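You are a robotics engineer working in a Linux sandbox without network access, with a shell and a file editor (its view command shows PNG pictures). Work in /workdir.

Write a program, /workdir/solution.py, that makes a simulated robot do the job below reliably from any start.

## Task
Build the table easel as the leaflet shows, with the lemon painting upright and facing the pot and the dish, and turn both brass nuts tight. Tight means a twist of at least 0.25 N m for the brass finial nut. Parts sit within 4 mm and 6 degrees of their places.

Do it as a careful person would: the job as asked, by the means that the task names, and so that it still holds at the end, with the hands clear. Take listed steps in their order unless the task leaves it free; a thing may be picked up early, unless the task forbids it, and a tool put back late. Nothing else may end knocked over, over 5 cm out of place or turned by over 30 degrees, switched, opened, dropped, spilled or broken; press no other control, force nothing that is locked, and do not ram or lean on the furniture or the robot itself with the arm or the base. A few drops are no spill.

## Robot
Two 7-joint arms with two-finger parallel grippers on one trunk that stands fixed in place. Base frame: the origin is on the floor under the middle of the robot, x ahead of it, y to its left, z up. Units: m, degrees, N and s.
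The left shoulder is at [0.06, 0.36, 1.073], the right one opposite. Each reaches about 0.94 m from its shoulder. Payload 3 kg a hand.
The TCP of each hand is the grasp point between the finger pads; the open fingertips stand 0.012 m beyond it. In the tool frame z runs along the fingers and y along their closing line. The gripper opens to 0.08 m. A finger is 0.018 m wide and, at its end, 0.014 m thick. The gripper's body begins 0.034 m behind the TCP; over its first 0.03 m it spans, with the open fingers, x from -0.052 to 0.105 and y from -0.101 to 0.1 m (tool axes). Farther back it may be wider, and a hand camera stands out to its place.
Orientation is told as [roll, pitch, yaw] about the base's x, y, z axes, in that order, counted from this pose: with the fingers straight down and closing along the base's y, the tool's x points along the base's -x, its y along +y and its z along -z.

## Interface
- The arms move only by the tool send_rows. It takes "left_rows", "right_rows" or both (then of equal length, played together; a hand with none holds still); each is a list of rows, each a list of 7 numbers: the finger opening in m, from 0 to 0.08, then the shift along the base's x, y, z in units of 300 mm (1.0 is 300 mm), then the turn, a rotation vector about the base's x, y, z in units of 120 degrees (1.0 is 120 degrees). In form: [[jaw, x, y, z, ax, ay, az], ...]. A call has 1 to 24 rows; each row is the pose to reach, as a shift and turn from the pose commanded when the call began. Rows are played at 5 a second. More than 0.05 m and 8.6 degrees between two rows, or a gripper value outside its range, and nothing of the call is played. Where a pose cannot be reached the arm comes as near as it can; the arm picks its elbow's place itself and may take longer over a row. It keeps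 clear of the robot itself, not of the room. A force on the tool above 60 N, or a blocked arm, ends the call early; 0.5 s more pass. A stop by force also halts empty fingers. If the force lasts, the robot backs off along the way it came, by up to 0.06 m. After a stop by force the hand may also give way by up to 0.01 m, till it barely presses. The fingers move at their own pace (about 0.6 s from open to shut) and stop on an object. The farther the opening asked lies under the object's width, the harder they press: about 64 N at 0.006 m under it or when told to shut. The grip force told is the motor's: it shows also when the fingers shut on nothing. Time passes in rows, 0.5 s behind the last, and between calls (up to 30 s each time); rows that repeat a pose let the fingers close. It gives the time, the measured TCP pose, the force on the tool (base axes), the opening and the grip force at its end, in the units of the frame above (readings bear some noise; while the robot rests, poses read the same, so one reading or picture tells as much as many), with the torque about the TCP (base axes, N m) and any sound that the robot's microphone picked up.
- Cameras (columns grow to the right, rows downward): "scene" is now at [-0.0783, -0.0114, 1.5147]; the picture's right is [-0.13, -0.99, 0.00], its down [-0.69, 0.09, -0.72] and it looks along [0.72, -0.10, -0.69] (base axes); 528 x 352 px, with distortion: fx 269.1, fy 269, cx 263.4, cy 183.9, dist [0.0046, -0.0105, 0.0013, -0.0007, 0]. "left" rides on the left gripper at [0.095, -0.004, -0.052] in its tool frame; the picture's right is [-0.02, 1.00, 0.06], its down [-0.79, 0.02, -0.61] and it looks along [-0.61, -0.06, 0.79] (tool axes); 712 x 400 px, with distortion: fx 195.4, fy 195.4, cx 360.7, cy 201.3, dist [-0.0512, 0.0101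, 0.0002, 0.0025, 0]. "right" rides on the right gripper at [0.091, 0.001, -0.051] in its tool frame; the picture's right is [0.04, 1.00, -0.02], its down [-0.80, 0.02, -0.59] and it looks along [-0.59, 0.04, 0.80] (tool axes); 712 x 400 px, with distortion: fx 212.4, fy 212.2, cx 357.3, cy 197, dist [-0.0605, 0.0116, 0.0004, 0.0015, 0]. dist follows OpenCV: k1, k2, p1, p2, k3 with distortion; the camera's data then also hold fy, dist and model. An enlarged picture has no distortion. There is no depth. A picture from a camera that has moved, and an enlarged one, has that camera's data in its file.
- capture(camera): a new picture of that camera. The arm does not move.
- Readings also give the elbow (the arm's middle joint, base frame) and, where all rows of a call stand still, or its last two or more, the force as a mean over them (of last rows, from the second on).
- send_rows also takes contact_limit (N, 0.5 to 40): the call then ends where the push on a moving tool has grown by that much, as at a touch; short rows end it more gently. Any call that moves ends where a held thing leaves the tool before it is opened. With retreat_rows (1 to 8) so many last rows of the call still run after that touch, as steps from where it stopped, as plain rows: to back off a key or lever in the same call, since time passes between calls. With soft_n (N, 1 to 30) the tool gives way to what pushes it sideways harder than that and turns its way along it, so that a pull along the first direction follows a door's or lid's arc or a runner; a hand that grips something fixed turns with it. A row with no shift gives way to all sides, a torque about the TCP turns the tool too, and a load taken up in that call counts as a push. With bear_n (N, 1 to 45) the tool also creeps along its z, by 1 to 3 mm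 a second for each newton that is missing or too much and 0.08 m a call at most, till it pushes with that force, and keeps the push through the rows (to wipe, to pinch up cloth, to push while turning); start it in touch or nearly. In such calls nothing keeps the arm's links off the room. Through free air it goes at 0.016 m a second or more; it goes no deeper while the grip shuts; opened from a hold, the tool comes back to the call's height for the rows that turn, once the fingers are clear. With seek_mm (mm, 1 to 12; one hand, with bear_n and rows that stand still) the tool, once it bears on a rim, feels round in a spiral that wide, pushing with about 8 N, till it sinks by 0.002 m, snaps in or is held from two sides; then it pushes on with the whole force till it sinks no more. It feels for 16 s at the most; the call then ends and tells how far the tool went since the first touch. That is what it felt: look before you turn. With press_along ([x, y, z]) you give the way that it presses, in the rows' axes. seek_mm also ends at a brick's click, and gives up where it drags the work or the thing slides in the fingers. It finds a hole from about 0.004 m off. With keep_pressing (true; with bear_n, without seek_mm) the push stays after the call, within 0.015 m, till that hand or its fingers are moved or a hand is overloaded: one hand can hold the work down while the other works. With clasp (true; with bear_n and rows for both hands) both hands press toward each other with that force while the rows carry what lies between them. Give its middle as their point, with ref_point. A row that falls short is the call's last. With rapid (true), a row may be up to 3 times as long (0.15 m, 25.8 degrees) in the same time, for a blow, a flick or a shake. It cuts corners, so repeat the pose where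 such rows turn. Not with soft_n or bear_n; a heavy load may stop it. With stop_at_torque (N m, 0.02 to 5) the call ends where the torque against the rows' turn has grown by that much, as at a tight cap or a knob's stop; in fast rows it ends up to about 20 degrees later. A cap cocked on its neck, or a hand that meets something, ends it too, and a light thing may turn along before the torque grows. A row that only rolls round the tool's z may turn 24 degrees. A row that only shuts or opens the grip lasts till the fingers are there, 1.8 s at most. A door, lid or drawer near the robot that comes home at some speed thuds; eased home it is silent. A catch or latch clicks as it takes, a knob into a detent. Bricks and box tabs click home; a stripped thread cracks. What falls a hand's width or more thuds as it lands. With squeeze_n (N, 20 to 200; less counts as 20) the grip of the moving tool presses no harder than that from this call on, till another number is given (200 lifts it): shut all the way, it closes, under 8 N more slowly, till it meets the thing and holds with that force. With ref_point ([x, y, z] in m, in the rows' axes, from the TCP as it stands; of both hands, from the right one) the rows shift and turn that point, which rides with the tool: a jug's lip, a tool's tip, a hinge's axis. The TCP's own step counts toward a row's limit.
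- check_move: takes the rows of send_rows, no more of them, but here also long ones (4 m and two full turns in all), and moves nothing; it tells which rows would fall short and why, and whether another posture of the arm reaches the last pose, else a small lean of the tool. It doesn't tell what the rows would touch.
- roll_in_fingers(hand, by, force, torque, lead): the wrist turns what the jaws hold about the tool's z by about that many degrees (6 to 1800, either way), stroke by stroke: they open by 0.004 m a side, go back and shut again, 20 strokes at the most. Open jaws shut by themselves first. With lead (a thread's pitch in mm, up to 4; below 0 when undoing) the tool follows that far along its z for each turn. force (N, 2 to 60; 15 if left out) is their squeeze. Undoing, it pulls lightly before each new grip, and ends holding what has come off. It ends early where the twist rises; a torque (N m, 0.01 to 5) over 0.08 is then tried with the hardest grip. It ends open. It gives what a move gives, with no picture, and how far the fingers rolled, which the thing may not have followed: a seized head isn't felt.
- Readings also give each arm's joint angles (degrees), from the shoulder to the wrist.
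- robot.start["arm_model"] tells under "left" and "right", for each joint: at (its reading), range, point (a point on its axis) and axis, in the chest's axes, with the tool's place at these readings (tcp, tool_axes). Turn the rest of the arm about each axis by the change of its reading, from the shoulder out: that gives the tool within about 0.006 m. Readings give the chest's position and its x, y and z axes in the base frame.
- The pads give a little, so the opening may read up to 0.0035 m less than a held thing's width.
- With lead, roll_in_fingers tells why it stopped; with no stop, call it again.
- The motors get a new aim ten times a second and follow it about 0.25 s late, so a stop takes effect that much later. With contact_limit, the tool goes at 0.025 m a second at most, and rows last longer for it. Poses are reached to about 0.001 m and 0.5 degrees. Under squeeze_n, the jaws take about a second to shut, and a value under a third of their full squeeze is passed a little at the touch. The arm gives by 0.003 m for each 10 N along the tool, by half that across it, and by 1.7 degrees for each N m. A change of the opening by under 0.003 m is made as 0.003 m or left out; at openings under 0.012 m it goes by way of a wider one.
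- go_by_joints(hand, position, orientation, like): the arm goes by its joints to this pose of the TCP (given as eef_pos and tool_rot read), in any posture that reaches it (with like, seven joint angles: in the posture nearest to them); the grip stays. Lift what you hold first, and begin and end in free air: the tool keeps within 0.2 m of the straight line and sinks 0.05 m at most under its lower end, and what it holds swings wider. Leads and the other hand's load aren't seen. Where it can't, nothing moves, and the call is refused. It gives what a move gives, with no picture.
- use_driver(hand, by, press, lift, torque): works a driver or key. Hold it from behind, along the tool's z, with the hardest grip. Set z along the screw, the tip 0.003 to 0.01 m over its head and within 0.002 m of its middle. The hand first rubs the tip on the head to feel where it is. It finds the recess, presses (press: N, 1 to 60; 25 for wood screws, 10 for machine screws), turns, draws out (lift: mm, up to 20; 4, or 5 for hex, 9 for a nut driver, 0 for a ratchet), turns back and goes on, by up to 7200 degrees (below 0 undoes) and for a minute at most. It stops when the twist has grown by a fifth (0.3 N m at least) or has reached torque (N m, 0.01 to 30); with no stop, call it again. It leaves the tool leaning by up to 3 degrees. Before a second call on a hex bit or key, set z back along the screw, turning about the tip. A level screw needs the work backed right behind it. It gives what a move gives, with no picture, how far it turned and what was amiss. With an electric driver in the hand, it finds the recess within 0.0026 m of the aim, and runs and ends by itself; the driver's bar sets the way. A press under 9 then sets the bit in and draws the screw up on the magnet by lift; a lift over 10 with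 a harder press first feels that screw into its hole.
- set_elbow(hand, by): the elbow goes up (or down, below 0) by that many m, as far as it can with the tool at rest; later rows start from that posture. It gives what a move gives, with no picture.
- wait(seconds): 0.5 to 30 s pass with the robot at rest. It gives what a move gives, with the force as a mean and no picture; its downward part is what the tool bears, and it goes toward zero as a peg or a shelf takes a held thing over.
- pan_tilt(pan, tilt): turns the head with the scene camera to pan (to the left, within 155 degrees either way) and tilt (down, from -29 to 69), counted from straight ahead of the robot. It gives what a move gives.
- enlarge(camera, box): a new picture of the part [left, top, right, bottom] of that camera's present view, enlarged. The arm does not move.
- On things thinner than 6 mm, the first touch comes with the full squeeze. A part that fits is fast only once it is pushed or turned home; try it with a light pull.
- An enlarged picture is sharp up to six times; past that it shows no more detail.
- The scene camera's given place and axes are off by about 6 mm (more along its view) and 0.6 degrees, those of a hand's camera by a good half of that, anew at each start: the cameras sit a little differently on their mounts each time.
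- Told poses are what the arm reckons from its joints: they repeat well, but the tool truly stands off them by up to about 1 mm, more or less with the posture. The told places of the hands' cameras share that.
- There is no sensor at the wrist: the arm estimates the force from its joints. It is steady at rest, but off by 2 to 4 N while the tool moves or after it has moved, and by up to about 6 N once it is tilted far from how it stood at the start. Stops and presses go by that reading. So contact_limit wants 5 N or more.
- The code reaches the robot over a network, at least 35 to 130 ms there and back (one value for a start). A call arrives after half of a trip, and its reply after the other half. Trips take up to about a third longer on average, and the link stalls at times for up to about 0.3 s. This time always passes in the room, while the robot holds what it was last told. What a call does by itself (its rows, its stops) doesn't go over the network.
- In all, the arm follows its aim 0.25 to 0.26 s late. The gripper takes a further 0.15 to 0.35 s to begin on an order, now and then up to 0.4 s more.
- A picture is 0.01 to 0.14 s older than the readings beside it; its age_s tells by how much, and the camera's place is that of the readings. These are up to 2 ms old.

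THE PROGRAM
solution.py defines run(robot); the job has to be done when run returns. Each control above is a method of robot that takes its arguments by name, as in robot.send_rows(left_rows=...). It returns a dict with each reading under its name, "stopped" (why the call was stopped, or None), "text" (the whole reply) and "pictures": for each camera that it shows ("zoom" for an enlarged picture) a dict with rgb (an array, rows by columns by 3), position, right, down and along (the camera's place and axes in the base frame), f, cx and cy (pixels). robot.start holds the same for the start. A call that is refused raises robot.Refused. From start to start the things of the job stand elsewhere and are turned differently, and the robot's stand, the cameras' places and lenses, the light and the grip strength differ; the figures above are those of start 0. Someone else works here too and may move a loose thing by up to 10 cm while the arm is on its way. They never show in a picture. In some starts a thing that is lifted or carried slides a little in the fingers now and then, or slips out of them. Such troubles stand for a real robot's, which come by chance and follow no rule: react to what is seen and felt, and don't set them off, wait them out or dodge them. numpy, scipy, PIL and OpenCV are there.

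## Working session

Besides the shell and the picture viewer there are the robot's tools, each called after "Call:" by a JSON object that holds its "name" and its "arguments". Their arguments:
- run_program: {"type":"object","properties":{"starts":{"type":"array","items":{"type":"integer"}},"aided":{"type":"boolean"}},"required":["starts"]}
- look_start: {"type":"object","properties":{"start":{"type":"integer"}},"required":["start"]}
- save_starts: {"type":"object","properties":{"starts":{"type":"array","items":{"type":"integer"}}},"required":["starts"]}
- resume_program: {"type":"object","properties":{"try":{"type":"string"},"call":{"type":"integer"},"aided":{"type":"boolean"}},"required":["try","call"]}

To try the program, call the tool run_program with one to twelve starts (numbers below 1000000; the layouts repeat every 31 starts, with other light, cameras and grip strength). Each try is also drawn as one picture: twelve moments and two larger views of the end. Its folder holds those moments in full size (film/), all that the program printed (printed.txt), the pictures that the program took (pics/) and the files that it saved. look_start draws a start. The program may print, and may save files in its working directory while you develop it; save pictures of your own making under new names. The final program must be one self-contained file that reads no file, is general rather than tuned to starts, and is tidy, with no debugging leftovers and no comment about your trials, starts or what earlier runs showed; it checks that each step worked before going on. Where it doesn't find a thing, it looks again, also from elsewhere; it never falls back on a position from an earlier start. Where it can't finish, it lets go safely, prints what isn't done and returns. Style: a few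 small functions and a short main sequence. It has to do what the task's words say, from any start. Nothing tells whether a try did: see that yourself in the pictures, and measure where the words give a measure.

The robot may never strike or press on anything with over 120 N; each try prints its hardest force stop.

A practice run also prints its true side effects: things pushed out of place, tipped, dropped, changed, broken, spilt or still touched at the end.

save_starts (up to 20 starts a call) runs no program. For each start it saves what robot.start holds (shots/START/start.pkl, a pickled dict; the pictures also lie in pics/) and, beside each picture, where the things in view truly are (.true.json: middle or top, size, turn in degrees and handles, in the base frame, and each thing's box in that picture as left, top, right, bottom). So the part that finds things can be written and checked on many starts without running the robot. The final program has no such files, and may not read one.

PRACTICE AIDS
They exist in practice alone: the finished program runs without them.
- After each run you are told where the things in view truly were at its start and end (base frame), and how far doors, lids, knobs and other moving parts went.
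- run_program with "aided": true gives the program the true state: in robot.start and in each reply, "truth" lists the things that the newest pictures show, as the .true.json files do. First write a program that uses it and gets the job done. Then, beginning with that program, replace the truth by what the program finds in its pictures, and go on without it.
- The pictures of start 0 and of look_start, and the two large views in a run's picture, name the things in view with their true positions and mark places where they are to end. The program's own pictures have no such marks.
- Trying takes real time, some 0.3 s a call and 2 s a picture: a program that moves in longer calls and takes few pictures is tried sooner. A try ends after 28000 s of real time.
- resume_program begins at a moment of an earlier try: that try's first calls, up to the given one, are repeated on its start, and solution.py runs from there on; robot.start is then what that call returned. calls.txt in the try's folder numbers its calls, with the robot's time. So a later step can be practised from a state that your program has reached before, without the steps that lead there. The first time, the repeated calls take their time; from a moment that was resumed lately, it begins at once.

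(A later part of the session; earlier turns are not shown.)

```bash
cd /workdir && cat src/j_joint.py
```

```text
# ---------------------------------------------------------------- joining parts

ENDS = [(-SPAN, 0, 0), (SPAN, 0, 0)]
# For each kind: its mate, its place on the mate as it enters, its way in and how deep (mm),
# where it waits before that, and the spots on it that the cameras watch.
JOINTS = {
    'upright': ('base', (SPAN, ROW, 0), -Z, 21, (0, 0, 20), [(0, 0, 0), (0, 0, 130)]),
    'brace': ('base', (SPAN, SLOT, 10), -Z, 10, (0, 7, 15), [(0, 0, 0)]),
    'peg': ('upright', (0, -34.5, PEG_LEVEL + 0.3), Y, 26.5, (0, -12, -14), [(0, 26, 0)]),
    'ledge': ('upright', (0, 0, POST), -Z, 118, (0, -55, 32), ENDS),
    'painting': ('ledge', (0, 0, 16), -Z, 11, (0, 0, 135), [(-50, 0, 0), (50, 0, 0)]),
    'clamp': ('upright', (0, 0, POST), -Z, 30, (0, -45, 32), ENDS),
    'rail': ('upright', (0, 0, 218), -Z, 23, (0, -38, 10), ENDS),
    'nut': ('upright', (0, 0, 218), -Z, 10, (0, 0, 12), [(0, 0, 0)]),
    'dish': ('base', (*RECESS['dish'], 0), -Z, 5, (0, 0, 15), [(0, 0, 0)]),
    'pot': ('base', (*RECESS['pot'], 0), -Z, 5, (0, 0, 20), [(0, 0, 10)]),
}
FIRST_GO = {'peg': 11, 'ledge': 30, 'nut': 4}    # how deep the hand that brings these takes them
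TIGHT, AMPLE = 0.3, 0.55                         # a nut's twist as read (N m): the least accepted, and the aim
BRINK = -2.5                                     # the depth at which a part is lined up
DITHER = np.array([(0, 0), (0, 0.6), (0, -0.6), (0, 0), (0.6, 0), (-0.6, 0), (0.7, 0.7), (-0.7, -0.7), (0.7, -0.7), (-0.7, 0.7)])


class Joint:
    """The place of one part on the easel, reckoned from the parts that take it."""

    def __init__(self, bench, kind, side):
        mate, place, self.way, self.depth, self.wait, self.spots = JOINTS[kind]
        self.kind, self.scale, self.first_go = kind, bench.scale, FIRST_GO.get(kind, self.depth)
        self.side, self.place = side, np.multiply(place, [side or 1, 1, 1])
        only = {'peg': side < 0, 'ledge': 0, 'nut': side > 0}
        self.hands = [bench.hands[only[kind]]] if kind in only else bench.hands
        self.mates = [bench.the('base')] if mate == 'base' else [
            body for (its_kind, its_side), body in sorted(bench.fitted.items()) if its_kind == mate and side in (0, its_side)]

    def pose(self, depth=0.0, offset=(0, 0, 0)):
        points = [mate.point(*self.place) for mate in self.mates]
        along = points[1] - points[0] if len(points) > 1 else self.mates[0].pose[:3, 0]
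        mouth = upright_at(np.mean(points, 0), np.degrees(np.arctan2(along[1], along[0])))
        return mouth @ shift(*(self.way * depth + offset) * self.scale)

    def along(self, depth):
        return self.pose(depth) @ inv(self.pose())

    def depth_of(self, part):
        return at(inv(self.pose()) @ part.pose) @ self.way / self.scale

    def holds(self, part):
        return -2.5 < self.depth_of(part) - self.depth < 5

    def site(self, obstacles):
        inside = self.pose(self.first_go)
        return Site(inside, obstacles, way=self.pose(0, self.wait) @ inv(inside))

    def suits(self, grip):
        """A nut is held from straight above, and the ledge so that its right end stays free."""
        if self.kind == 'ledge':
            return grip[0, 0] < 0 and at(grip, -0.08 * Z)[0] < 0.005
        return self.kind != 'nut' or grip[2, 2] < -0.999


def free_seat(bench, joint, holder):
    """Where something would be in the hand's way at a part's place, slide the easel away from it."""
    others = [body for body in bench.loose() if body.kind != joint.kind]
    fixed = [bench.the('table'), *bench.easel()]
    seats = joint.site(fixed + others), joint.site(fixed)
    now, at_best = map(holder, seats, seats)
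    if at_best:
        pushing = room_for(at_best.hand, pusher(joint, joint.depth), 0) if joint.kind == 'peg' else []
        if not now or not clear(pushing, others, 0.003):
            riders = pushing + room_for(at_best.hand, at_best.pose @ at_best.grip, 0.04, seats[0].way)
            slide_base(bench, bench.the('base').pose, riders=riders, spared=others)


def within_reach(bench, joint):
    """The loose parts that suit a joint and can be taken; if need be, the rack or the easel is moved for that."""
    parts = sorted((body for body in bench.loose() if body.kind == joint.kind), key=lambda body: (body.toppled, body.point()[0]))
    parts = [part for part in parts if np.linalg.norm(part.point() - at(joint.pose(joint.depth))) < 0.03] or parts
    if not parts:
        raise Trouble(f'no {joint.kind} is to be seen')
    racked = [part for part in parts if part.kind == 'upright' and not part.toppled]
    if not all(easy_hold(bench, part, bench.besides(*parts, *bench.easel()), 47) for part in racked):
        pull_rack(bench)
    free_seat(bench, joint, partial(best_hold, joint.hands, parts[0], grips_of(parts[0], joint.suits)))
    parts = [part for part in parts if easy_hold(bench, part, bench.besides(part))] or parts[:1]
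    if not easy_hold(bench, parts[0], bench.besides(parts[0])):
        make_room(bench, parts[0])
    return parts


def fetch(bench, joint):
    """Lift a part in a grip in which it can be set in; where there is none, stand it elsewhere first."""
    parts = within_reach(bench, joint)
    for _ in range(4):
        hold_at = {part: partial(best_hold, joint.hands, part, grips_of(part, joint.suits), joint.site(bench.besides(part)))
                   for part in parts}
        for part in parts:
            hold = hold_at[part](site_of(bench, part))
            if hold:
                lift(bench, part, hold)
                return hold.hand
        if not any(put_aside(bench, part, at(joint.pose()), next_hold=hold_at[part]) for part in parts):
            break
    raise Trouble(f'no grip on the {joint.kind} serves')


def post_observer(bench, hand, joint, deepest):
    """Bring the free hand's camera to where it sees the joint from another side than the working hand's."""
    free, mouth = hand.other, joint.pose(min(deepest, max(joint.depth_of(hand.part), 0)))
    spots = at(mouth, np.multiply(joint.spots, joint.scale))
    probes = np.vstack([spots + 0.012 * axis for axis in (X, -X, Y, -Y, Z)])
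    arm = [body for tool in (hand.pose, mouth @ hand.grip, joint.pose(deepest) @ hand.grip, mouth @ hand.grip @ BACK)
           for body in hand.bodies(tool)]
    blinds = arm[4:8] + bench.besides(hand.part, bench.the('base'), *joint.mates)
    own = unit(hand.pose[:3, 1] * [1, 1, 0])
    options = []
    for heading, pitch, distance in itertools.product(range(-150, 151, 15), (22, 32, 45), (0.26, 0.32, 0.39)):
        towards = turn(Z * heading)
        eye = spots.mean(0) - at(towards @ turn(Y * pitch), X * distance)
        hidden = np.any([body.hides(eye, probes, 0) for body in blinds], axis=0).mean()
        for lean in (10, 25):
            pose = tool_pose(eye, heading, at(towards, -Y * lean)) @ shift(*-at(free.camera.offset))
            cost = 5 * hidden - 2 * (towards[:3, 0] @ own) ** 2 + 4 * distance + pitch / 60 + 0.4 * free.strain(pose)
            options.append((cost, pose))
    for cost, pose in sorted(options, key=lambda option: option[0]):
        bodies = free.bodies(pose, 0.08)
        if (np.isfinite(cost) and free.wrist(pose)[0][0] > 0.2 and clear(bodies, arm, 0.05)
                and clear(bodies, bench.things, 0.025) and bench.way(free, pose)):
            free.jaw = 0.08
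            return bench.travel(free, pose)
    return bench.travel(free, free.home)


def square_up(bench, but=None):
    """Put the model of the base on the table, and those of the fitted parts in their places on it."""
    base = bench.the('base')
    base.pose = upright_at([*base.point()[:2], bench.on_table('base').point()[2]], yaw_of(base.pose))
    for step, part in bench.fitted.items():
        if part is not but:
            joint = Joint(bench, *step)
            part.ride_on(base)
            part.pose = joint.pose(joint.depth)


def sight(bench, part, joint, lean=0.02):
    """Measure a part, the easel and the uprights' lean from both hands; tell how much of the part shows."""
    base, spots = bench.the('base'), np.multiply(joint.spots, joint.scale)
    square_up(bench, part)
    ends = np.stack([at(part.pose, spots), at(joint.pose(max(joint.depth_of(part), 0)), spots)], 1)
    views = [bench.look(hand.camera, both, 0.04) for hand in bench.hands for both in ends]
    measure(bench, [base.doubt([2, 2, 0.6], [0, 0, 0.5]), part], views)
    share = max(agreement(part, [view], bench.things) for view in views)
    if base not in joint.mates:
        measure(bench, [mate.doubt(0.1, [lean, lean, 0.1]) for mate in joint.mates], views, 0)
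    return share


def line_up(hand, joint, offset):
    """Bring the held part right before its place, allowing for what the arm falls short by."""
    target, tips = joint.pose(BRINK, offset), np.multiply(joint.spots, [1, 1, 0]) * joint.scale
    misses = [np.zeros(6)]
    for _ in range(5):
        goal = moved(target @ hand.grip, np.mean(misses, 0))
        run_up = joint.along(BRINK) @ goal
        hand.follow(between(hand.aim, run_up, 8, 3) + between(run_up, goal, 2, 2))
        misses.append(step_to(hand.pose, goal))
        across = np.cross(at(target, tips) - at(hand.part.pose, tips), target[:3, :3] @ joint.way)
        if np.linalg.norm(across, axis=1).max() < 0.4 * MM:
            return


def advance(hand, joint, depth, newtons):
    """Take the part along its way to this depth, or till it bears; tell how deep it is."""
    hand.feel(joint.along(depth - joint.depth_of(hand.part)) @ hand.aim, newtons)
    if apart(hand.aim, hand.pose, 2, 1) > 1:
        hand.play([hand.pose] * 2)
    return joint.depth_of(hand.part)


def lend_hand(bench, hand, part, grips, poses):
    """The free hand takes hold of a part of the easel, as far as it can be from the working hand in these poses."""
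    free, arm = hand.other, [body for pose in poses for body in hand.bodies(pose)]
    site = Site(part.pose, bench.besides(part), way=np.eye(4))

    def cost(grip):
        tool = part.pose @ grip
        if not site.allows(free, tool, width_of(part, grip), 6 * MM):
            return np.inf
        gap = min(min(a.clearance(b), b.clearance(a)) for a in free.bodies(tool, 0.07) for b in arm)
        return free.strain(tool) - 200 * min(gap, 0.035)

    grip = min(grips, key=cost)
    if not cost(grip) < 3:
        raise Trouble(f'the {free.name} hand cannot hold the {part.kind}')
    free.jaw = widest_jaw(bench, free, part.pose @ grip, part)
    bench.travel(free, part.pose @ grip @ BACK)
    close_in(free, part, grip)
    part.ride_on(None)
    return free


def hold_down(bench, hand, joint):
    """The free hand presses the upright that is to take a peg down on to the table."""
    upright = joint.mates[0]
    poses = [pusher(joint, joint.depth)] + ([joint.pose(joint.first_go) @ hand.grip] if hand.part else [])
    free = lend_hand(bench, hand, upright, grips_of(upright)[0], poses)
    free.play([free.aim] * 5, bear_n=40, keep_pressing=True, press_along=[0, 0, -1])


def aim(bench, hand, joint):
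    """Measure the held part where it leaves the view of its place free, and bring it before that place."""
    beside = np.minimum(joint.wait, 38)
    for offset in (beside * abs(joint.way), beside)[int(joint.depth_of(hand.part) < -8):]:
        hand.move(joint.pose(0, offset) @ hand.grip)
    sight(bench, held(hand, 0.6), joint)
    if joint.kind == 'peg':
        if not hand.other.part:
            hold_down(bench, hand, joint)
        sight(bench, held(hand, 0.05), joint, 0.4)
    hand.move(joint.pose(beside @ joint.way) @ hand.grip)


def try_in(hand, joint, count):
    """Try the part in its opening, and tell how deep it gets; a peg feels round for its hole."""
    if joint.kind != 'peg':
        return advance(hand, joint, joint.first_go + 6 * (joint.kind != 'ledge'), 7 + count / 2)
    hand.play([hand.aim] * 3, bear_n=8, seek_mm=3, press_along=joint.pose()[:3, 1].tolist())
    depth = joint.depth_of(hand.part)
    if depth < 3 or apart(hand.part.pose, joint.pose(depth), 2.7, 10) > 1:
        return 0
    return advance(hand, joint, max(joint.first_go + 8, depth), 22)


def draw_back(hand, joint):
    hand.move(joint.along(2 * BRINK - joint.depth_of(hand.part)) @ hand.aim, 4)


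def entry_depth(hand, joint):
    """The depth that shows that a part has entered; a nut is first touched on its stud's end beside its hole."""
    if joint.kind != 'nut':
        return 0.8 * joint.first_go - 1.5
    line_up(hand, joint, 5 * Y)
    on_top = try_in(hand, joint, 0)
    draw_back(hand, joint)
    return on_top + 1.4


def set_in(bench, hand, joint):
    """Bring the held part to its place and slide it in, trying round about if it meets the rim."""
    part = hand.part
    bench.travel(hand, joint.pose(0, joint.wait) @ hand.grip)
    post_observer(bench, hand, joint, joint.first_go)
    measure(bench, [held(hand)], [bench.look(each.camera, part.corners(), 0.025) for each in bench.hands])
    for count, offset in enumerate(DITHER @ np.array([X, np.cross(X, joint.way)])):
        if count % 3 == 0 or joint.kind == 'peg':
            aim(bench, hand, joint)
            enough = entry_depth(hand, joint)
        line_up(hand, joint, offset)
        if try_in(hand, joint, count) > enough:
            return
        draw_back(hand, joint)
    hand.move(joint.pose(joint.way @ joint.wait) @ hand.grip, 8)
    raise Trouble(f'the {joint.kind} does not go in')


def pusher(joint, depth):
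    """The pose in which the shut fingertips touch the end of a peg that is this deep in its hole."""
    return joint.pose(depth - 22) @ turn(Z * 90) @ turn(Y * -35) @ DOWN @ shift(0.008, 0, -0.01)


def push_home(bench, joint, peg):
    """Let go of a peg that has entered its hole, and push it in with the shut fingertips; harder if it has stuck."""
    hand, start = joint.hands[0], pusher(joint, 0)
    newtons = 30 if hand.part is peg else 40
    if hand.part is peg:
        let_go(bench, hand)
    else:
        bench.travel(hand, start @ BACK)
        hold_down(bench, hand, joint)
    hand.open(0)
    hand.move(start @ BACK)
    hand.move(start, 8)
    hand.feel(pusher(joint, joint.depth + 0.75 * newtons), newtons)
    hand.move(start, 4)
    hand.move(start @ BACK)


def take_end(bench, hand, beam):
    """The free hand takes a beam by the end on its side, outside the uprights."""
    end = shift(*np.array([hand.side * (beam.shape.corners[:, 0].max() - 6), 0, 13]) * beam.scale)
    grips = [end @ turn(Z * 90 * (1 + hand.side)) @ turn(Y * -lean) @ DOWN for lean in (48, 52)]
    return lend_hand(bench, hand, beam, grips, [hand.pose])


def hand_down(bench, joint, ledge):
    """The free hand takes the ledge over and lowers it on to the pegs."""
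    if joint.holds(ledge):
        return
    hand = joint.hands[0]
    free = take_end(bench, hand, ledge)
    if hand.part:
        let_go(bench, hand)
    ledge.ride_on(free)
    bench.travel(hand, hand.home)
    for newtons in (7, 12):
        if advance(free, joint, joint.depth + 6, newtons) > joint.depth - 3:
            break


def tighten(hand, nut, heading):
    """Grip a seated nut at this heading and turn it till the twist is ample or the pads slip; tell the greatest twist."""
    hand.open(0.034)
    hand.follow(stretch(coordinates(hand, hand.aim), np.r_[at(hand.aim), heading, 0, 0, 0], 5))
    slack, twists = hand.torque[2], [0]
    hand.shut_on(nut, width_of(nut, DOWN))
    while len(twists) < 22 and twists[-1] < AMPLE:
        hand.follow([hand.aim @ turn(Z * 4)])
        twists.append(hand.torque[2] - slack)
    hand.follow([hand.pose] * 2)
    return max(twists)


def screw_tight(bench, joint, nut):
    """Run a nut down its stud and tighten it, while the free hand keeps the easel from turning."""
    hand = joint.hands[0]
    if not hand.part:
        site = Site(nut.pose, bench.besides(nut, *joint.mates))
        hold = best_hold([hand], nut, grips_of(nut, joint.suits), site, site)
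        if not hold:
            raise Trouble('no hand can take the nut on its stud')
        take(bench, hand, nut, hold.grip)
    heading = coordinates(hand, hand.aim)[3]
    take_end(bench, hand, bench.fitted['clamp', 0])
    for _ in range(4):
        if hand.note(hand.robot.roll_in_fingers(hand=hand.name, by=1800, force=15, lead=1.0)):
            break
    twists = [tighten(hand, nut, heading)]
    while twists[-1] < AMPLE and len(twists) < 3:
        twists.append(tighten(hand, nut, heading))
    if max(twists) < TIGHT:
        raise Trouble('a nut does not get tight')


FINISHES = {'peg': push_home, 'ledge': hand_down, 'nut': screw_tight}


def shows_up(bench, part, joint, play=0):
    """Whether the cameras show the part about its place, or up to so many mm short of it."""
    part.ride_on(bench.the('base'))
    part.pose = joint.pose(joint.depth - play / 2)
    try:
        share = sight(bench, part.doubt(1.5 + abs(joint.way) * play / 3, 0.7), joint)
    except Trouble:
        share = 0
    part.ride_on(None)
    return share > SEEN and apart(part.pose, joint.pose(joint.depth_of(part)), 3 + bool(play), 5) < 1


def sits(bench, part, joint):
    """Whether the part is seen right in its place, from where the hands are or else from their homes."""
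    if shows_up(bench, part, joint) and joint.holds(part):
        return True
    review(bench)
    return shows_up(bench, part, joint) and joint.holds(part)


def fit(bench, kind, side):
    """Fetch a part, join it to the easel, and see that it sits in its place; after a mishap, go on from there."""
    joint, part = Joint(bench, kind, side), bench.fitted.get((kind, side))
    begun = part and shows_up(bench, part, joint, joint.depth - joint.first_go + 3)
    if part and not begun:
        bench.lose(part)
        review(bench)
    if not begun:
        hand = fetch(bench, joint)
        set_in(bench, hand, joint)
        part = bench.fitted[kind, side] = hand.part
    if kind in FINISHES:
        FINISHES[kind](bench, joint, part)
    for hand in bench.hands:
        if hand.part:
            let_go(bench, hand)
    if not sits(bench, part, joint):
        if begun and kind not in FINISHES:
            del bench.fitted[kind, side]
        raise Trouble(f'the {kind} does not sit in its place')
    square_up(bench)
```

```bash
cd /workdir && cat src/i_handle.py src/g_plan.py
```

```text
# ---------------------------------------------------------------- handling parts

def place(things, poses):
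    for thing, pose in zip(things, poses):
        thing.pose = pose


def measure(bench, bodies, views, least=GLIMPSED):
    """Fit the bodies to the views within their doubts; where that fits poorly, by one camera first or farther afield."""
    by_camera = [list(group) for _, group in itertools.groupby(views, lambda view: view.camera)]
    plans = [(views, 1), *((group, 1) for group in by_camera if group != views), (views, 2), (views, 3)]
    for body in bodies:
        movable = [body, *views]
        start, fits = [each.pose for each in movable], []
        for guides, leeway in plans:
            place(movable, start)
            search(body, guides, bench.things, leeway)
            refine([body], views, bench.things, radii=(6, 4, 3))
            fits.append((agreement(body, views, bench.things) - 0.04 * leeway, [each.pose for each in movable]))
            if fits[-1][0] > CRISP:
                break
        place(movable, max(fits, key=lambda each: each[0])[1])
    refine(bodies, views, bench.things, radii=(4, 3, 2))
    for body in bodies:
        if agreement(body, views, bench.things) < least:
            raise Trouble(f'the {body.kind} is not where it should be')


def held(hand, slack=1.0):
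    """The hand's part, doubted by as much as it may have slid between the pads."""
    return hand.part.doubt(np.multiply([3, 1, 3.5], slack), np.multiply([0.4, 3, 0.4], slack), at(hand.pose), hand.pose)


def widest_jaw(bench, hand, tool, part):
    """The opening that leaves the fingers as much room toward the part as toward its neighbours."""
    width = width_of(part, inv(part.pose) @ tool)
    for room in (0.01, 0.007, 0.005, 0.003):
        if clear(hand.bodies(tool, width + 3 * room)[:2], bench.besides(part), HAIR):
            return min(width + 2 * room, 0.08)
    return width + 0.004


def close_in(hand, part, grip):
    """Bring the open fingers round a part and shut them; where there is little to grip, go down to touch first."""
    tool = part.pose @ grip
    if hand.feel(tool) and apart(hand.pose, tool, 3, 3) > 1:
        raise hand.trouble(tool, f'the fingers met something on their way to the {part.kind}')
    if part.kind in ('base', 'peg'):
        hand.feel(shift(0, 0, -0.008) @ tool, 6)
        hand.ease_up()
    hand.shut_on(part, width_of(part, grip))


def take(bench, hand, part, grip):
    """Look at a part again from close by, and shut the fingers on it."""
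    bench.travel(hand.other, hand.other.home)
    hand.jaw = 0.08
    bench.travel(hand, part.pose @ grip @ BACK)
    measure(bench, [standing(part, [4, 4, 0])], [bench.look(hand.camera, part.corners(), 0.025)], SEEN)
    tool = part.pose @ grip
    hand.jaw = widest_jaw(bench, hand, tool, part)
    hand.follow(between(hand.aim, tool @ BACK, 10, 5) + [tool @ BACK] * 3)
    close_in(hand, part, grip)


def lift(bench, part, hold):
    """Take a part up; the pads centre it between them."""
    hand, part.pose = hold.hand, hold.pose
    take(bench, hand, part, hold.grip)
    hand.move(LIFT @ hand.aim, 4)
    part.offset = shift(0, -at(inv(hand.pose), part.middle())[1]) @ part.offset


def let_go(bench, hand):
    hand.ease_up()
    hand.open(widest_jaw(bench, hand, hand.pose, hand.part) if hand.part else hand.width + 0.008)
    hand.move(hand.aim @ BACK, 8)


def set_down(bench, hand, pose):
    """Stand the held part on the table."""
    part = hand.part
    bench.travel(hand, LIFT @ pose @ hand.grip)
    measure(bench, [held(hand)], [bench.look(camera, part.corners(), 0.025) for camera in (hand.camera, bench.head)], 0)
    hand.move(shift(0, 0, 0.02) @ pose @ hand.grip)
    if not hand.feel(shift(0, 0, -0.015) @ pose @ hand.grip) or part.point()[2] > pose[2, 3] + 0.012:
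        hand.move(LIFT @ hand.aim)
        raise Trouble(f'the {part.kind} did not meet the table')
    part.pose = shift(0, 0, pose[2, 3] - part.point()[2]) @ part.pose
    let_go(bench, hand)


def bare_sites(bench, part, near, avoid=()):
    """Places on the table where a part can stand, or lie if it has toppled: for each spot, in each direction."""
    table = bench.the('table')
    avoid = [*bench.besides(part, table), *avoid]
    for attitude in [0 * Z] + TOPPLED.get(part.kind, []) * int(part.toppled):
        model = bench.on_table(part.kind, attitude)
        radius = min(np.linalg.norm(model.corners()[:, :2], axis=1).max(), 0.05)
        for x, y, _ in free_spots(bench, near, radius, avoid)[:12]:
            turned = [model.copy(upright_at([x, y, 0], yaw) @ model.pose) for yaw in ROUND]
            yield [Site(body.pose, bench.besides(part), ALIKE[part.kind]) for body in turned
                   if clear([body], avoid, 0.005) and table.local(body.corners())[:, :2].min() > 0]


def park(bench, hand):
    """Stand the held part on the table, wherever its grip allows."""
    bench.travel(hand.other, hand.other.home)
    for sites in bare_sites(bench, hand.part, at(hand.pose)):
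        for site in sorted(sites, key=lambda site: hand.strain(site.poses[0] @ hand.grip)):
            tool = site.poses[0] @ hand.grip
            if site.allows(hand, shift(0, 0, 0.003) @ tool, hand.width, 6 * MM) and bench.way(hand, LIFT @ tool):
                return set_down(bench, hand, site.poses[0])
    raise Trouble(f'there is no room to put the {hand.part.kind} down')


def site_of(bench, part):
    return Site(part.pose, bench.besides(part), ALIKE[part.kind])


def righting_hold(bench, part, grips, site):
    """A hold in which a part that lies at the site can be stood up there."""
    standing_there = shift(*at(site.poses[0], part.shape.middle * part.scale)[:2]) @ bench.on_table(part.kind).pose
    return best_hold(bench.hands, part, grips, site, Site(standing_there, site.obstacles, ROUND))


def put_aside(bench, part, near, avoid=(), next_hold=None):
    """Move a part to a bare place on the table, turned so that it is easy to take up again; tell if that can be done."""
    source, grips = site_of(bench, part), grips_of(part)
    if part.toppled:
        next_hold = partial(righting_hold, bench, part, grips)
    for sites in bare_sites(bench, part, near, avoid):
        plans = []
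        for number, site in enumerate(sites):
            now = best_hold(bench.hands, part, grips, site, source)
            later = next_hold(site) if now and next_hold else now
            if later:
                plans.append((now.cost + later.cost, number, now, site.poses[0]))
        if plans:
            _, _, hold, pose = min(plans)
            lift(bench, part, hold)
            set_down(bench, hold.hand, pose)
            return True
    return False


def clear_lane(bench, lane, parts):
    for part in parts:
        if not clear(lane, [part], 0.009) and not put_aside(bench, part, part.point(), lane):
            raise Trouble(f'the {part.kind} is in the way, and no hand can take it')


def lane_to(bench, goal, strain, obstacles, riders, spared):
    """The base, step by step, on a clear way to an easy stance near the goal, its riders off what is to be spared."""
    base, table = bench.the('base'), bench.the('table')
    offsets = itertools.product(np.arange(-2, 6) * 0.015, np.arange(-10, 13) * 0.015, range(-40, 25, 8))
    ends = [(np.linalg.norm([2 * x, y, 0.003 * angle]), moved(goal, np.array([x, y, 0, 0, 0, angle]))) for x, y, angle in offsets]
    shares = np.linspace(0, 1, 19)[1:]
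    for _, end in sorted(ends, key=lambda each: each[0] + 0.05 * strain(each[1])):
        step = step_to(base.pose, end) * [1, 1, 0, 0, 0, 1]
        there = [body.copy(moved(body.pose, step, base.point())) for body in (base, *riders)]
        if table.local(at(end))[0] > 65 and clear(there[:1], obstacles, 0.007) and clear(there[1:], spared, 0.01):
            for timing in itertools.product((shares, (2 * shares).clip(0, 1), (2 * shares - 1).clip(0)), repeat=3):
                lane = [base.copy(moved(base.pose, step * [x, y, 0, 0, 0, angle])) for x, y, angle in zip(*timing)]
                if clear(lane, obstacles, 0.004):
                    return lane
    raise Trouble('there is no room to slide the base')


def slide_base(bench, goal, strain=lambda pose: 0, riders=(), spared=()):
    """Clear a lane, and slide the base along it by the wood between its recesses."""
    base = bench.the('base')
    small = [body for body in bench.loose() if body.kind in ('peg', 'nut', 'pot', 'dish') and body not in spared]
    fixed = bench.besides(bench.the('table'), bench.the('leaflet'), *bench.easel(), *small)
    lane = lane_to(bench, goal, strain, fixed, riders, spared)
    path = [body.pose for body in lane]
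    clear_lane(bench, lane, small)
    around = bench.besides(*bench.easel())
    hold = best_hold(bench.hands, base, grips_of(base), site_of(bench, base), Site(path[-1], around))
    if not hold:
        raise Trouble('no hand can take the base')
    _, hand, grip, _ = hold
    take(bench, hand, base, grip)
    level = [hand.aim, *(moved(hand.aim, step_to(hand.aim, pose @ grip) * [1, 1, 0, 0, 0, 1]) for pose in path)]
    stops = [level[0], *(UNWEIGHT @ pose for pose in level), level[-1]]
    hand.follow([pose for a, b in zip(stops, stops[1:]) for pose in between(a, b, 6, 2)], contact_limit=25)
    let_go(bench, hand)
    review(bench)
    if apart(base.pose, path[-1], 10, 5) > 1:
        raise Trouble('the base did not follow the hand')


def easy_hold(bench, part, obstacles, lean=60):
    site = Site(part.pose, obstacles)
    grips = grips_of(part, lambda grip: tilt_of(part.pose @ grip @ DOWN) < lean)
    return best_hold(bench.hands, part, grips, site, site)


def room_for(hand, tool, jaw=0.08, way=LIFT):
    """The room that an arm takes as it comes to a pose and leaves it."""
    return [body for pose in (tool, tool @ BACK, way @ tool, LIFT @ LIFT @ tool) for body in hand.bodies(pose, jaw)]


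def make_room(bench, part):
    """Slide the easel out of the way of the hand that is to take a part."""
    hold = easy_hold(bench, part, bench.besides(part, *bench.easel()))
    if not hold:
        raise Trouble(f'no hand can take the {part.kind} as it lies')
    slide_base(bench, bench.the('base').pose, riders=bench.easel(), spared=[part, *room_for(hold.hand, part.pose @ hold.grip)])


def pull_rack(bench):
    """Draw the rack a little nearer by one of the braces in it."""
    rack = bench.the('rack')
    inside = [body for body in bench.loose() if body.kind in IN_RACK and body.nears(rack, 0)]
    for brace in (body for body in inside if body.kind == 'brace'):
        site = site_of(bench, brace)
        hold = best_hold(bench.hands, brace, grips_of(brace), site, site)
        if hold:
            _, hand, grip, _ = hold
            pull = shift(*unit((hand.shoulder - rack.point()) * [1, 1, 0]) * 0.035)
            clear_lane(bench, [rack.copy(pull @ rack.pose)], [body for body in bench.loose() if body not in (rack, *inside)])
            take(bench, hand, brace, grip)
            hand.move(pull @ hand.aim, 3, contact_limit=15)
            let_go(bench, hand)
            for body in {rack, *inside} - {brace}:
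                body.pose = pull @ body.pose
            return


# ---------------------------------------------------------------- planning

BAR_GRIPS = (0, 180), [(x, 0, z) for x in (0, 15, -15, 30, -30, 45, -45) for z in (14.3, 17.3)]
BESIDE = [(9, 0), (-9, 0), (0, 9), (0, -9)]
# For each kind: the tool's headings on it and the places of the TCP, best first.
GRIPS = {
    'base': ((90, 270), [(-4.5, -59, 9)]),
    'upright': (SQUARE, [(0, 0, 186), (0, 0, 165), *((x, y, 180) for x, y in BESIDE)]),
    'brace': (SQUARE, [(0, 13, 17.3), (0, 8, 18), (0, 18, 17), (0, 6, 24), (0, -12, 33), (0, 0, 14)]),
    'peg': (SQUARE, [(0, y, z) for y in (-15, 2) for z in (10, 11.8, 12.4, 13)]),
    'ledge': BAR_GRIPS, 'clamp': BAR_GRIPS, 'rail': BAR_GRIPS,
    'painting': ((0, 180), [(x, 0, 85) for x in (0, 15, -15)]),
    'nut': (ROUND, [(0, 0, 14.3), (0, 0, 17.3), (6, 0, 17)]),
    'pot': (ROUND, [(0, 0, 34)]),
    'dish': (ROUND, [(0, 0, 20), (0, 0, 23)]),
}
TOPPLED_PLACES = {'upright': [(x, y, z) for z in (140, 100, 60, 20) for x, y in BESIDE],
                  'brace': [(x, 0, z) for x in (11, -11, 9, -9) for z in (11, 5)]}
BACK = shift(0, 0, -0.045)    # where the hand pauses before and after a grip, in its own frame
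LIFT = shift(0, 0, 0.04)
UNWEIGHT = shift(0, 0, 0.0035)
HAIR = 0.6 * MM
Hold = namedtuple('Hold', 'cost hand grip pose')


def grips_of(part, suits=lambda grip: True):
    """Poses of the tool in the part's frame, and how little each is liked."""
    (headings, places), leans = GRIPS[part.kind], range(-65, 66, 5)
    if part.toppled:
        places, leans = places + TOPPLED_PLACES.get(part.kind, []), range(-130, 131, 10)
    options = [(shift(*np.multiply(place, part.scale)) @ turn(Z * heading) @ turn(Y * lean) @ DOWN, 0.1 * rank)
               for rank, place in enumerate(places) for heading in headings for lean in leans]
    options = [(grip, dislike) for grip, dislike in options
               if suits(grip) and abs(at(inv(grip), part.shape.middle * part.scale)[1]) < 5 * MM
               and not Body('gripper', part.pose @ grip, MM).nears(part, HAIR)]
    return tuple(map(np.array, zip(*options)))


def width_of(part, grip):
    return (WEB if part.kind == 'base' else np.ptp(part.shape.corners @ grip[:3, 1])) * part.scale


class Site:
    """The poses that a part may have at one place, its way out of there, and what stands around."""

    def __init__(self, pose, obstacles, turns=(0,), way=LIFT):
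        self.poses = np.array([pose @ turn(Z * angle) for angle in turns])
        self.obstacles = sorted(obstacles, key=lambda body: np.linalg.norm(body.middle() - at(pose)))
        self.way, self.known = way, {}

    def allows(self, hand, tool, width, room):
        key = hand, round(width, 3), room, (tool.round(4) + 0).tobytes()
            poses = np.array([tool, tool @ BACK, self.way @ tool])
            self.known[key] = np.isfinite(hand.strain(poses)).all() and all(
                clear(arm[:2], self.obstacles, HAIR) and clear(arm[2:], self.obstacles, room + HAIR)
                and clear(arm, hand.other.at_home, ARM_GAP + 2 * room)
                for arm in (hand.bodies(pose, width + 2 * room) for pose in poses))


def best_hold(hands, part, grips, first, second):
    """The easiest hand and grip that suit both sites, with the part's pose at the second; or None."""
    grips, dislike = grips
    costs = np.array([[dislike + tight + hand.strain(first.poses[0] @ grips) + hand.strain(second.poses[:, None] @ grips)
                       for hand in hands] for tight in (0, 1.5)])
    order = np.argsort(costs, axis=None)[:np.isfinite(costs).sum()]
    for tight, index, variant, number in zip(*np.unravel_index(order, costs.shape)):
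        hand, grip, pose = hands[index], grips[number], second.poses[variant]
        sizes = width_of(part, grip), 2 * MM if tight else 6 * MM
        if first.allows(hand, first.poses[0] @ grip, *sizes) and second.allows(hand, pose @ grip, *sizes):
            return Hold(costs[tight, index, variant, number], hand, grip, pose)
    return None


def coordinates(hand, pose):
    """Place, heading and lean of the tool, with the heading counted the way that the wrist can turn."""
    lean = unit(np.cross(Z, -pose[:3, 2])) * tilt_of(pose @ DOWN)
    outward = at(pose) - hand.shoulder
    middle = np.degrees(np.arctan2(outward[1], outward[0])) - 45 * hand.side
    return np.r_[at(pose), middle + wrap(yaw_of(turn(-lean) @ pose @ DOWN) - middle), lean]


def stretch(start, end, mm):
    """Poses of the tool that lead from one set of coordinates to another."""
    change = end - start
    count = np.ceil(max(np.linalg.norm(change[:3]) / (mm * MM), (abs(change[3]) + np.linalg.norm(change[4:])) / 8))
    return [tool_pose(stop[:3], stop[3], stop[4:]) for stop in np.linspace(start, end, int(count) + 1)[1:]]


def route(hand, goal, obstacles):
    """Legs that take the hand and its load up, in, across, out and down to the goal, clear of everything; or None."""
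    def loaded(pose):
        load = [hand.part.copy(pose @ inv(hand.grip))] if hand.part else []
        return hand.bodies(pose, max(hand.width, hand.jaw)) + load

    def free(poses, gap):
        return all(clear(bodies, obstacles, gap) and clear(bodies, other_arm, gap + ARM_GAP) for bodies in map(loaded, poses))

    ends, other_arm = np.array([coordinates(hand, hand.aim), coordinates(hand, goal)]), hand.other.bodies()
    shapes = itertools.product(np.arange(0, 0.5, 0.04), (0, 0.1, 0.3, 0.6), (0.08, 0, 0.4), (0, 1))
    for rise, pull, plumb, inmost in sorted(shapes, key=np.array([3, 1, 0, 2]).dot):
        vias, overs = ends.copy(), ends.copy()
        vias[:, :2] += pull * (([0.36, 0] if inmost else [0.56, 0.28 * hand.side]) - ends[:, :2])
        vias[:, 2] = np.maximum(ends[:, 2], ends[:, 2].min() + rise)
        vias[:, 4:] *= 1 - pull
        overs[:, 2] = np.minimum(ends[:, 2] + plumb, vias[:, 2])
        stops = [ends[0], overs[0], *vias, overs[1], ends[1]]
        up, inward, across, outward, down = map(stretch, stops, stops[1:], (25, 30, 40, 30, 25))
        if (np.isfinite(hand.strain(np.array([*across, *outward, *down, goal]))).all()
                and free([tool_pose(vias[0, :3], vias[0, 3], vias[0, 4:]), *across], 0.018)
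                and free(inward + outward, 0.005) and free(up + down, 0)):
            return up, inward, across, outward, [*down, goal]
    return None
```

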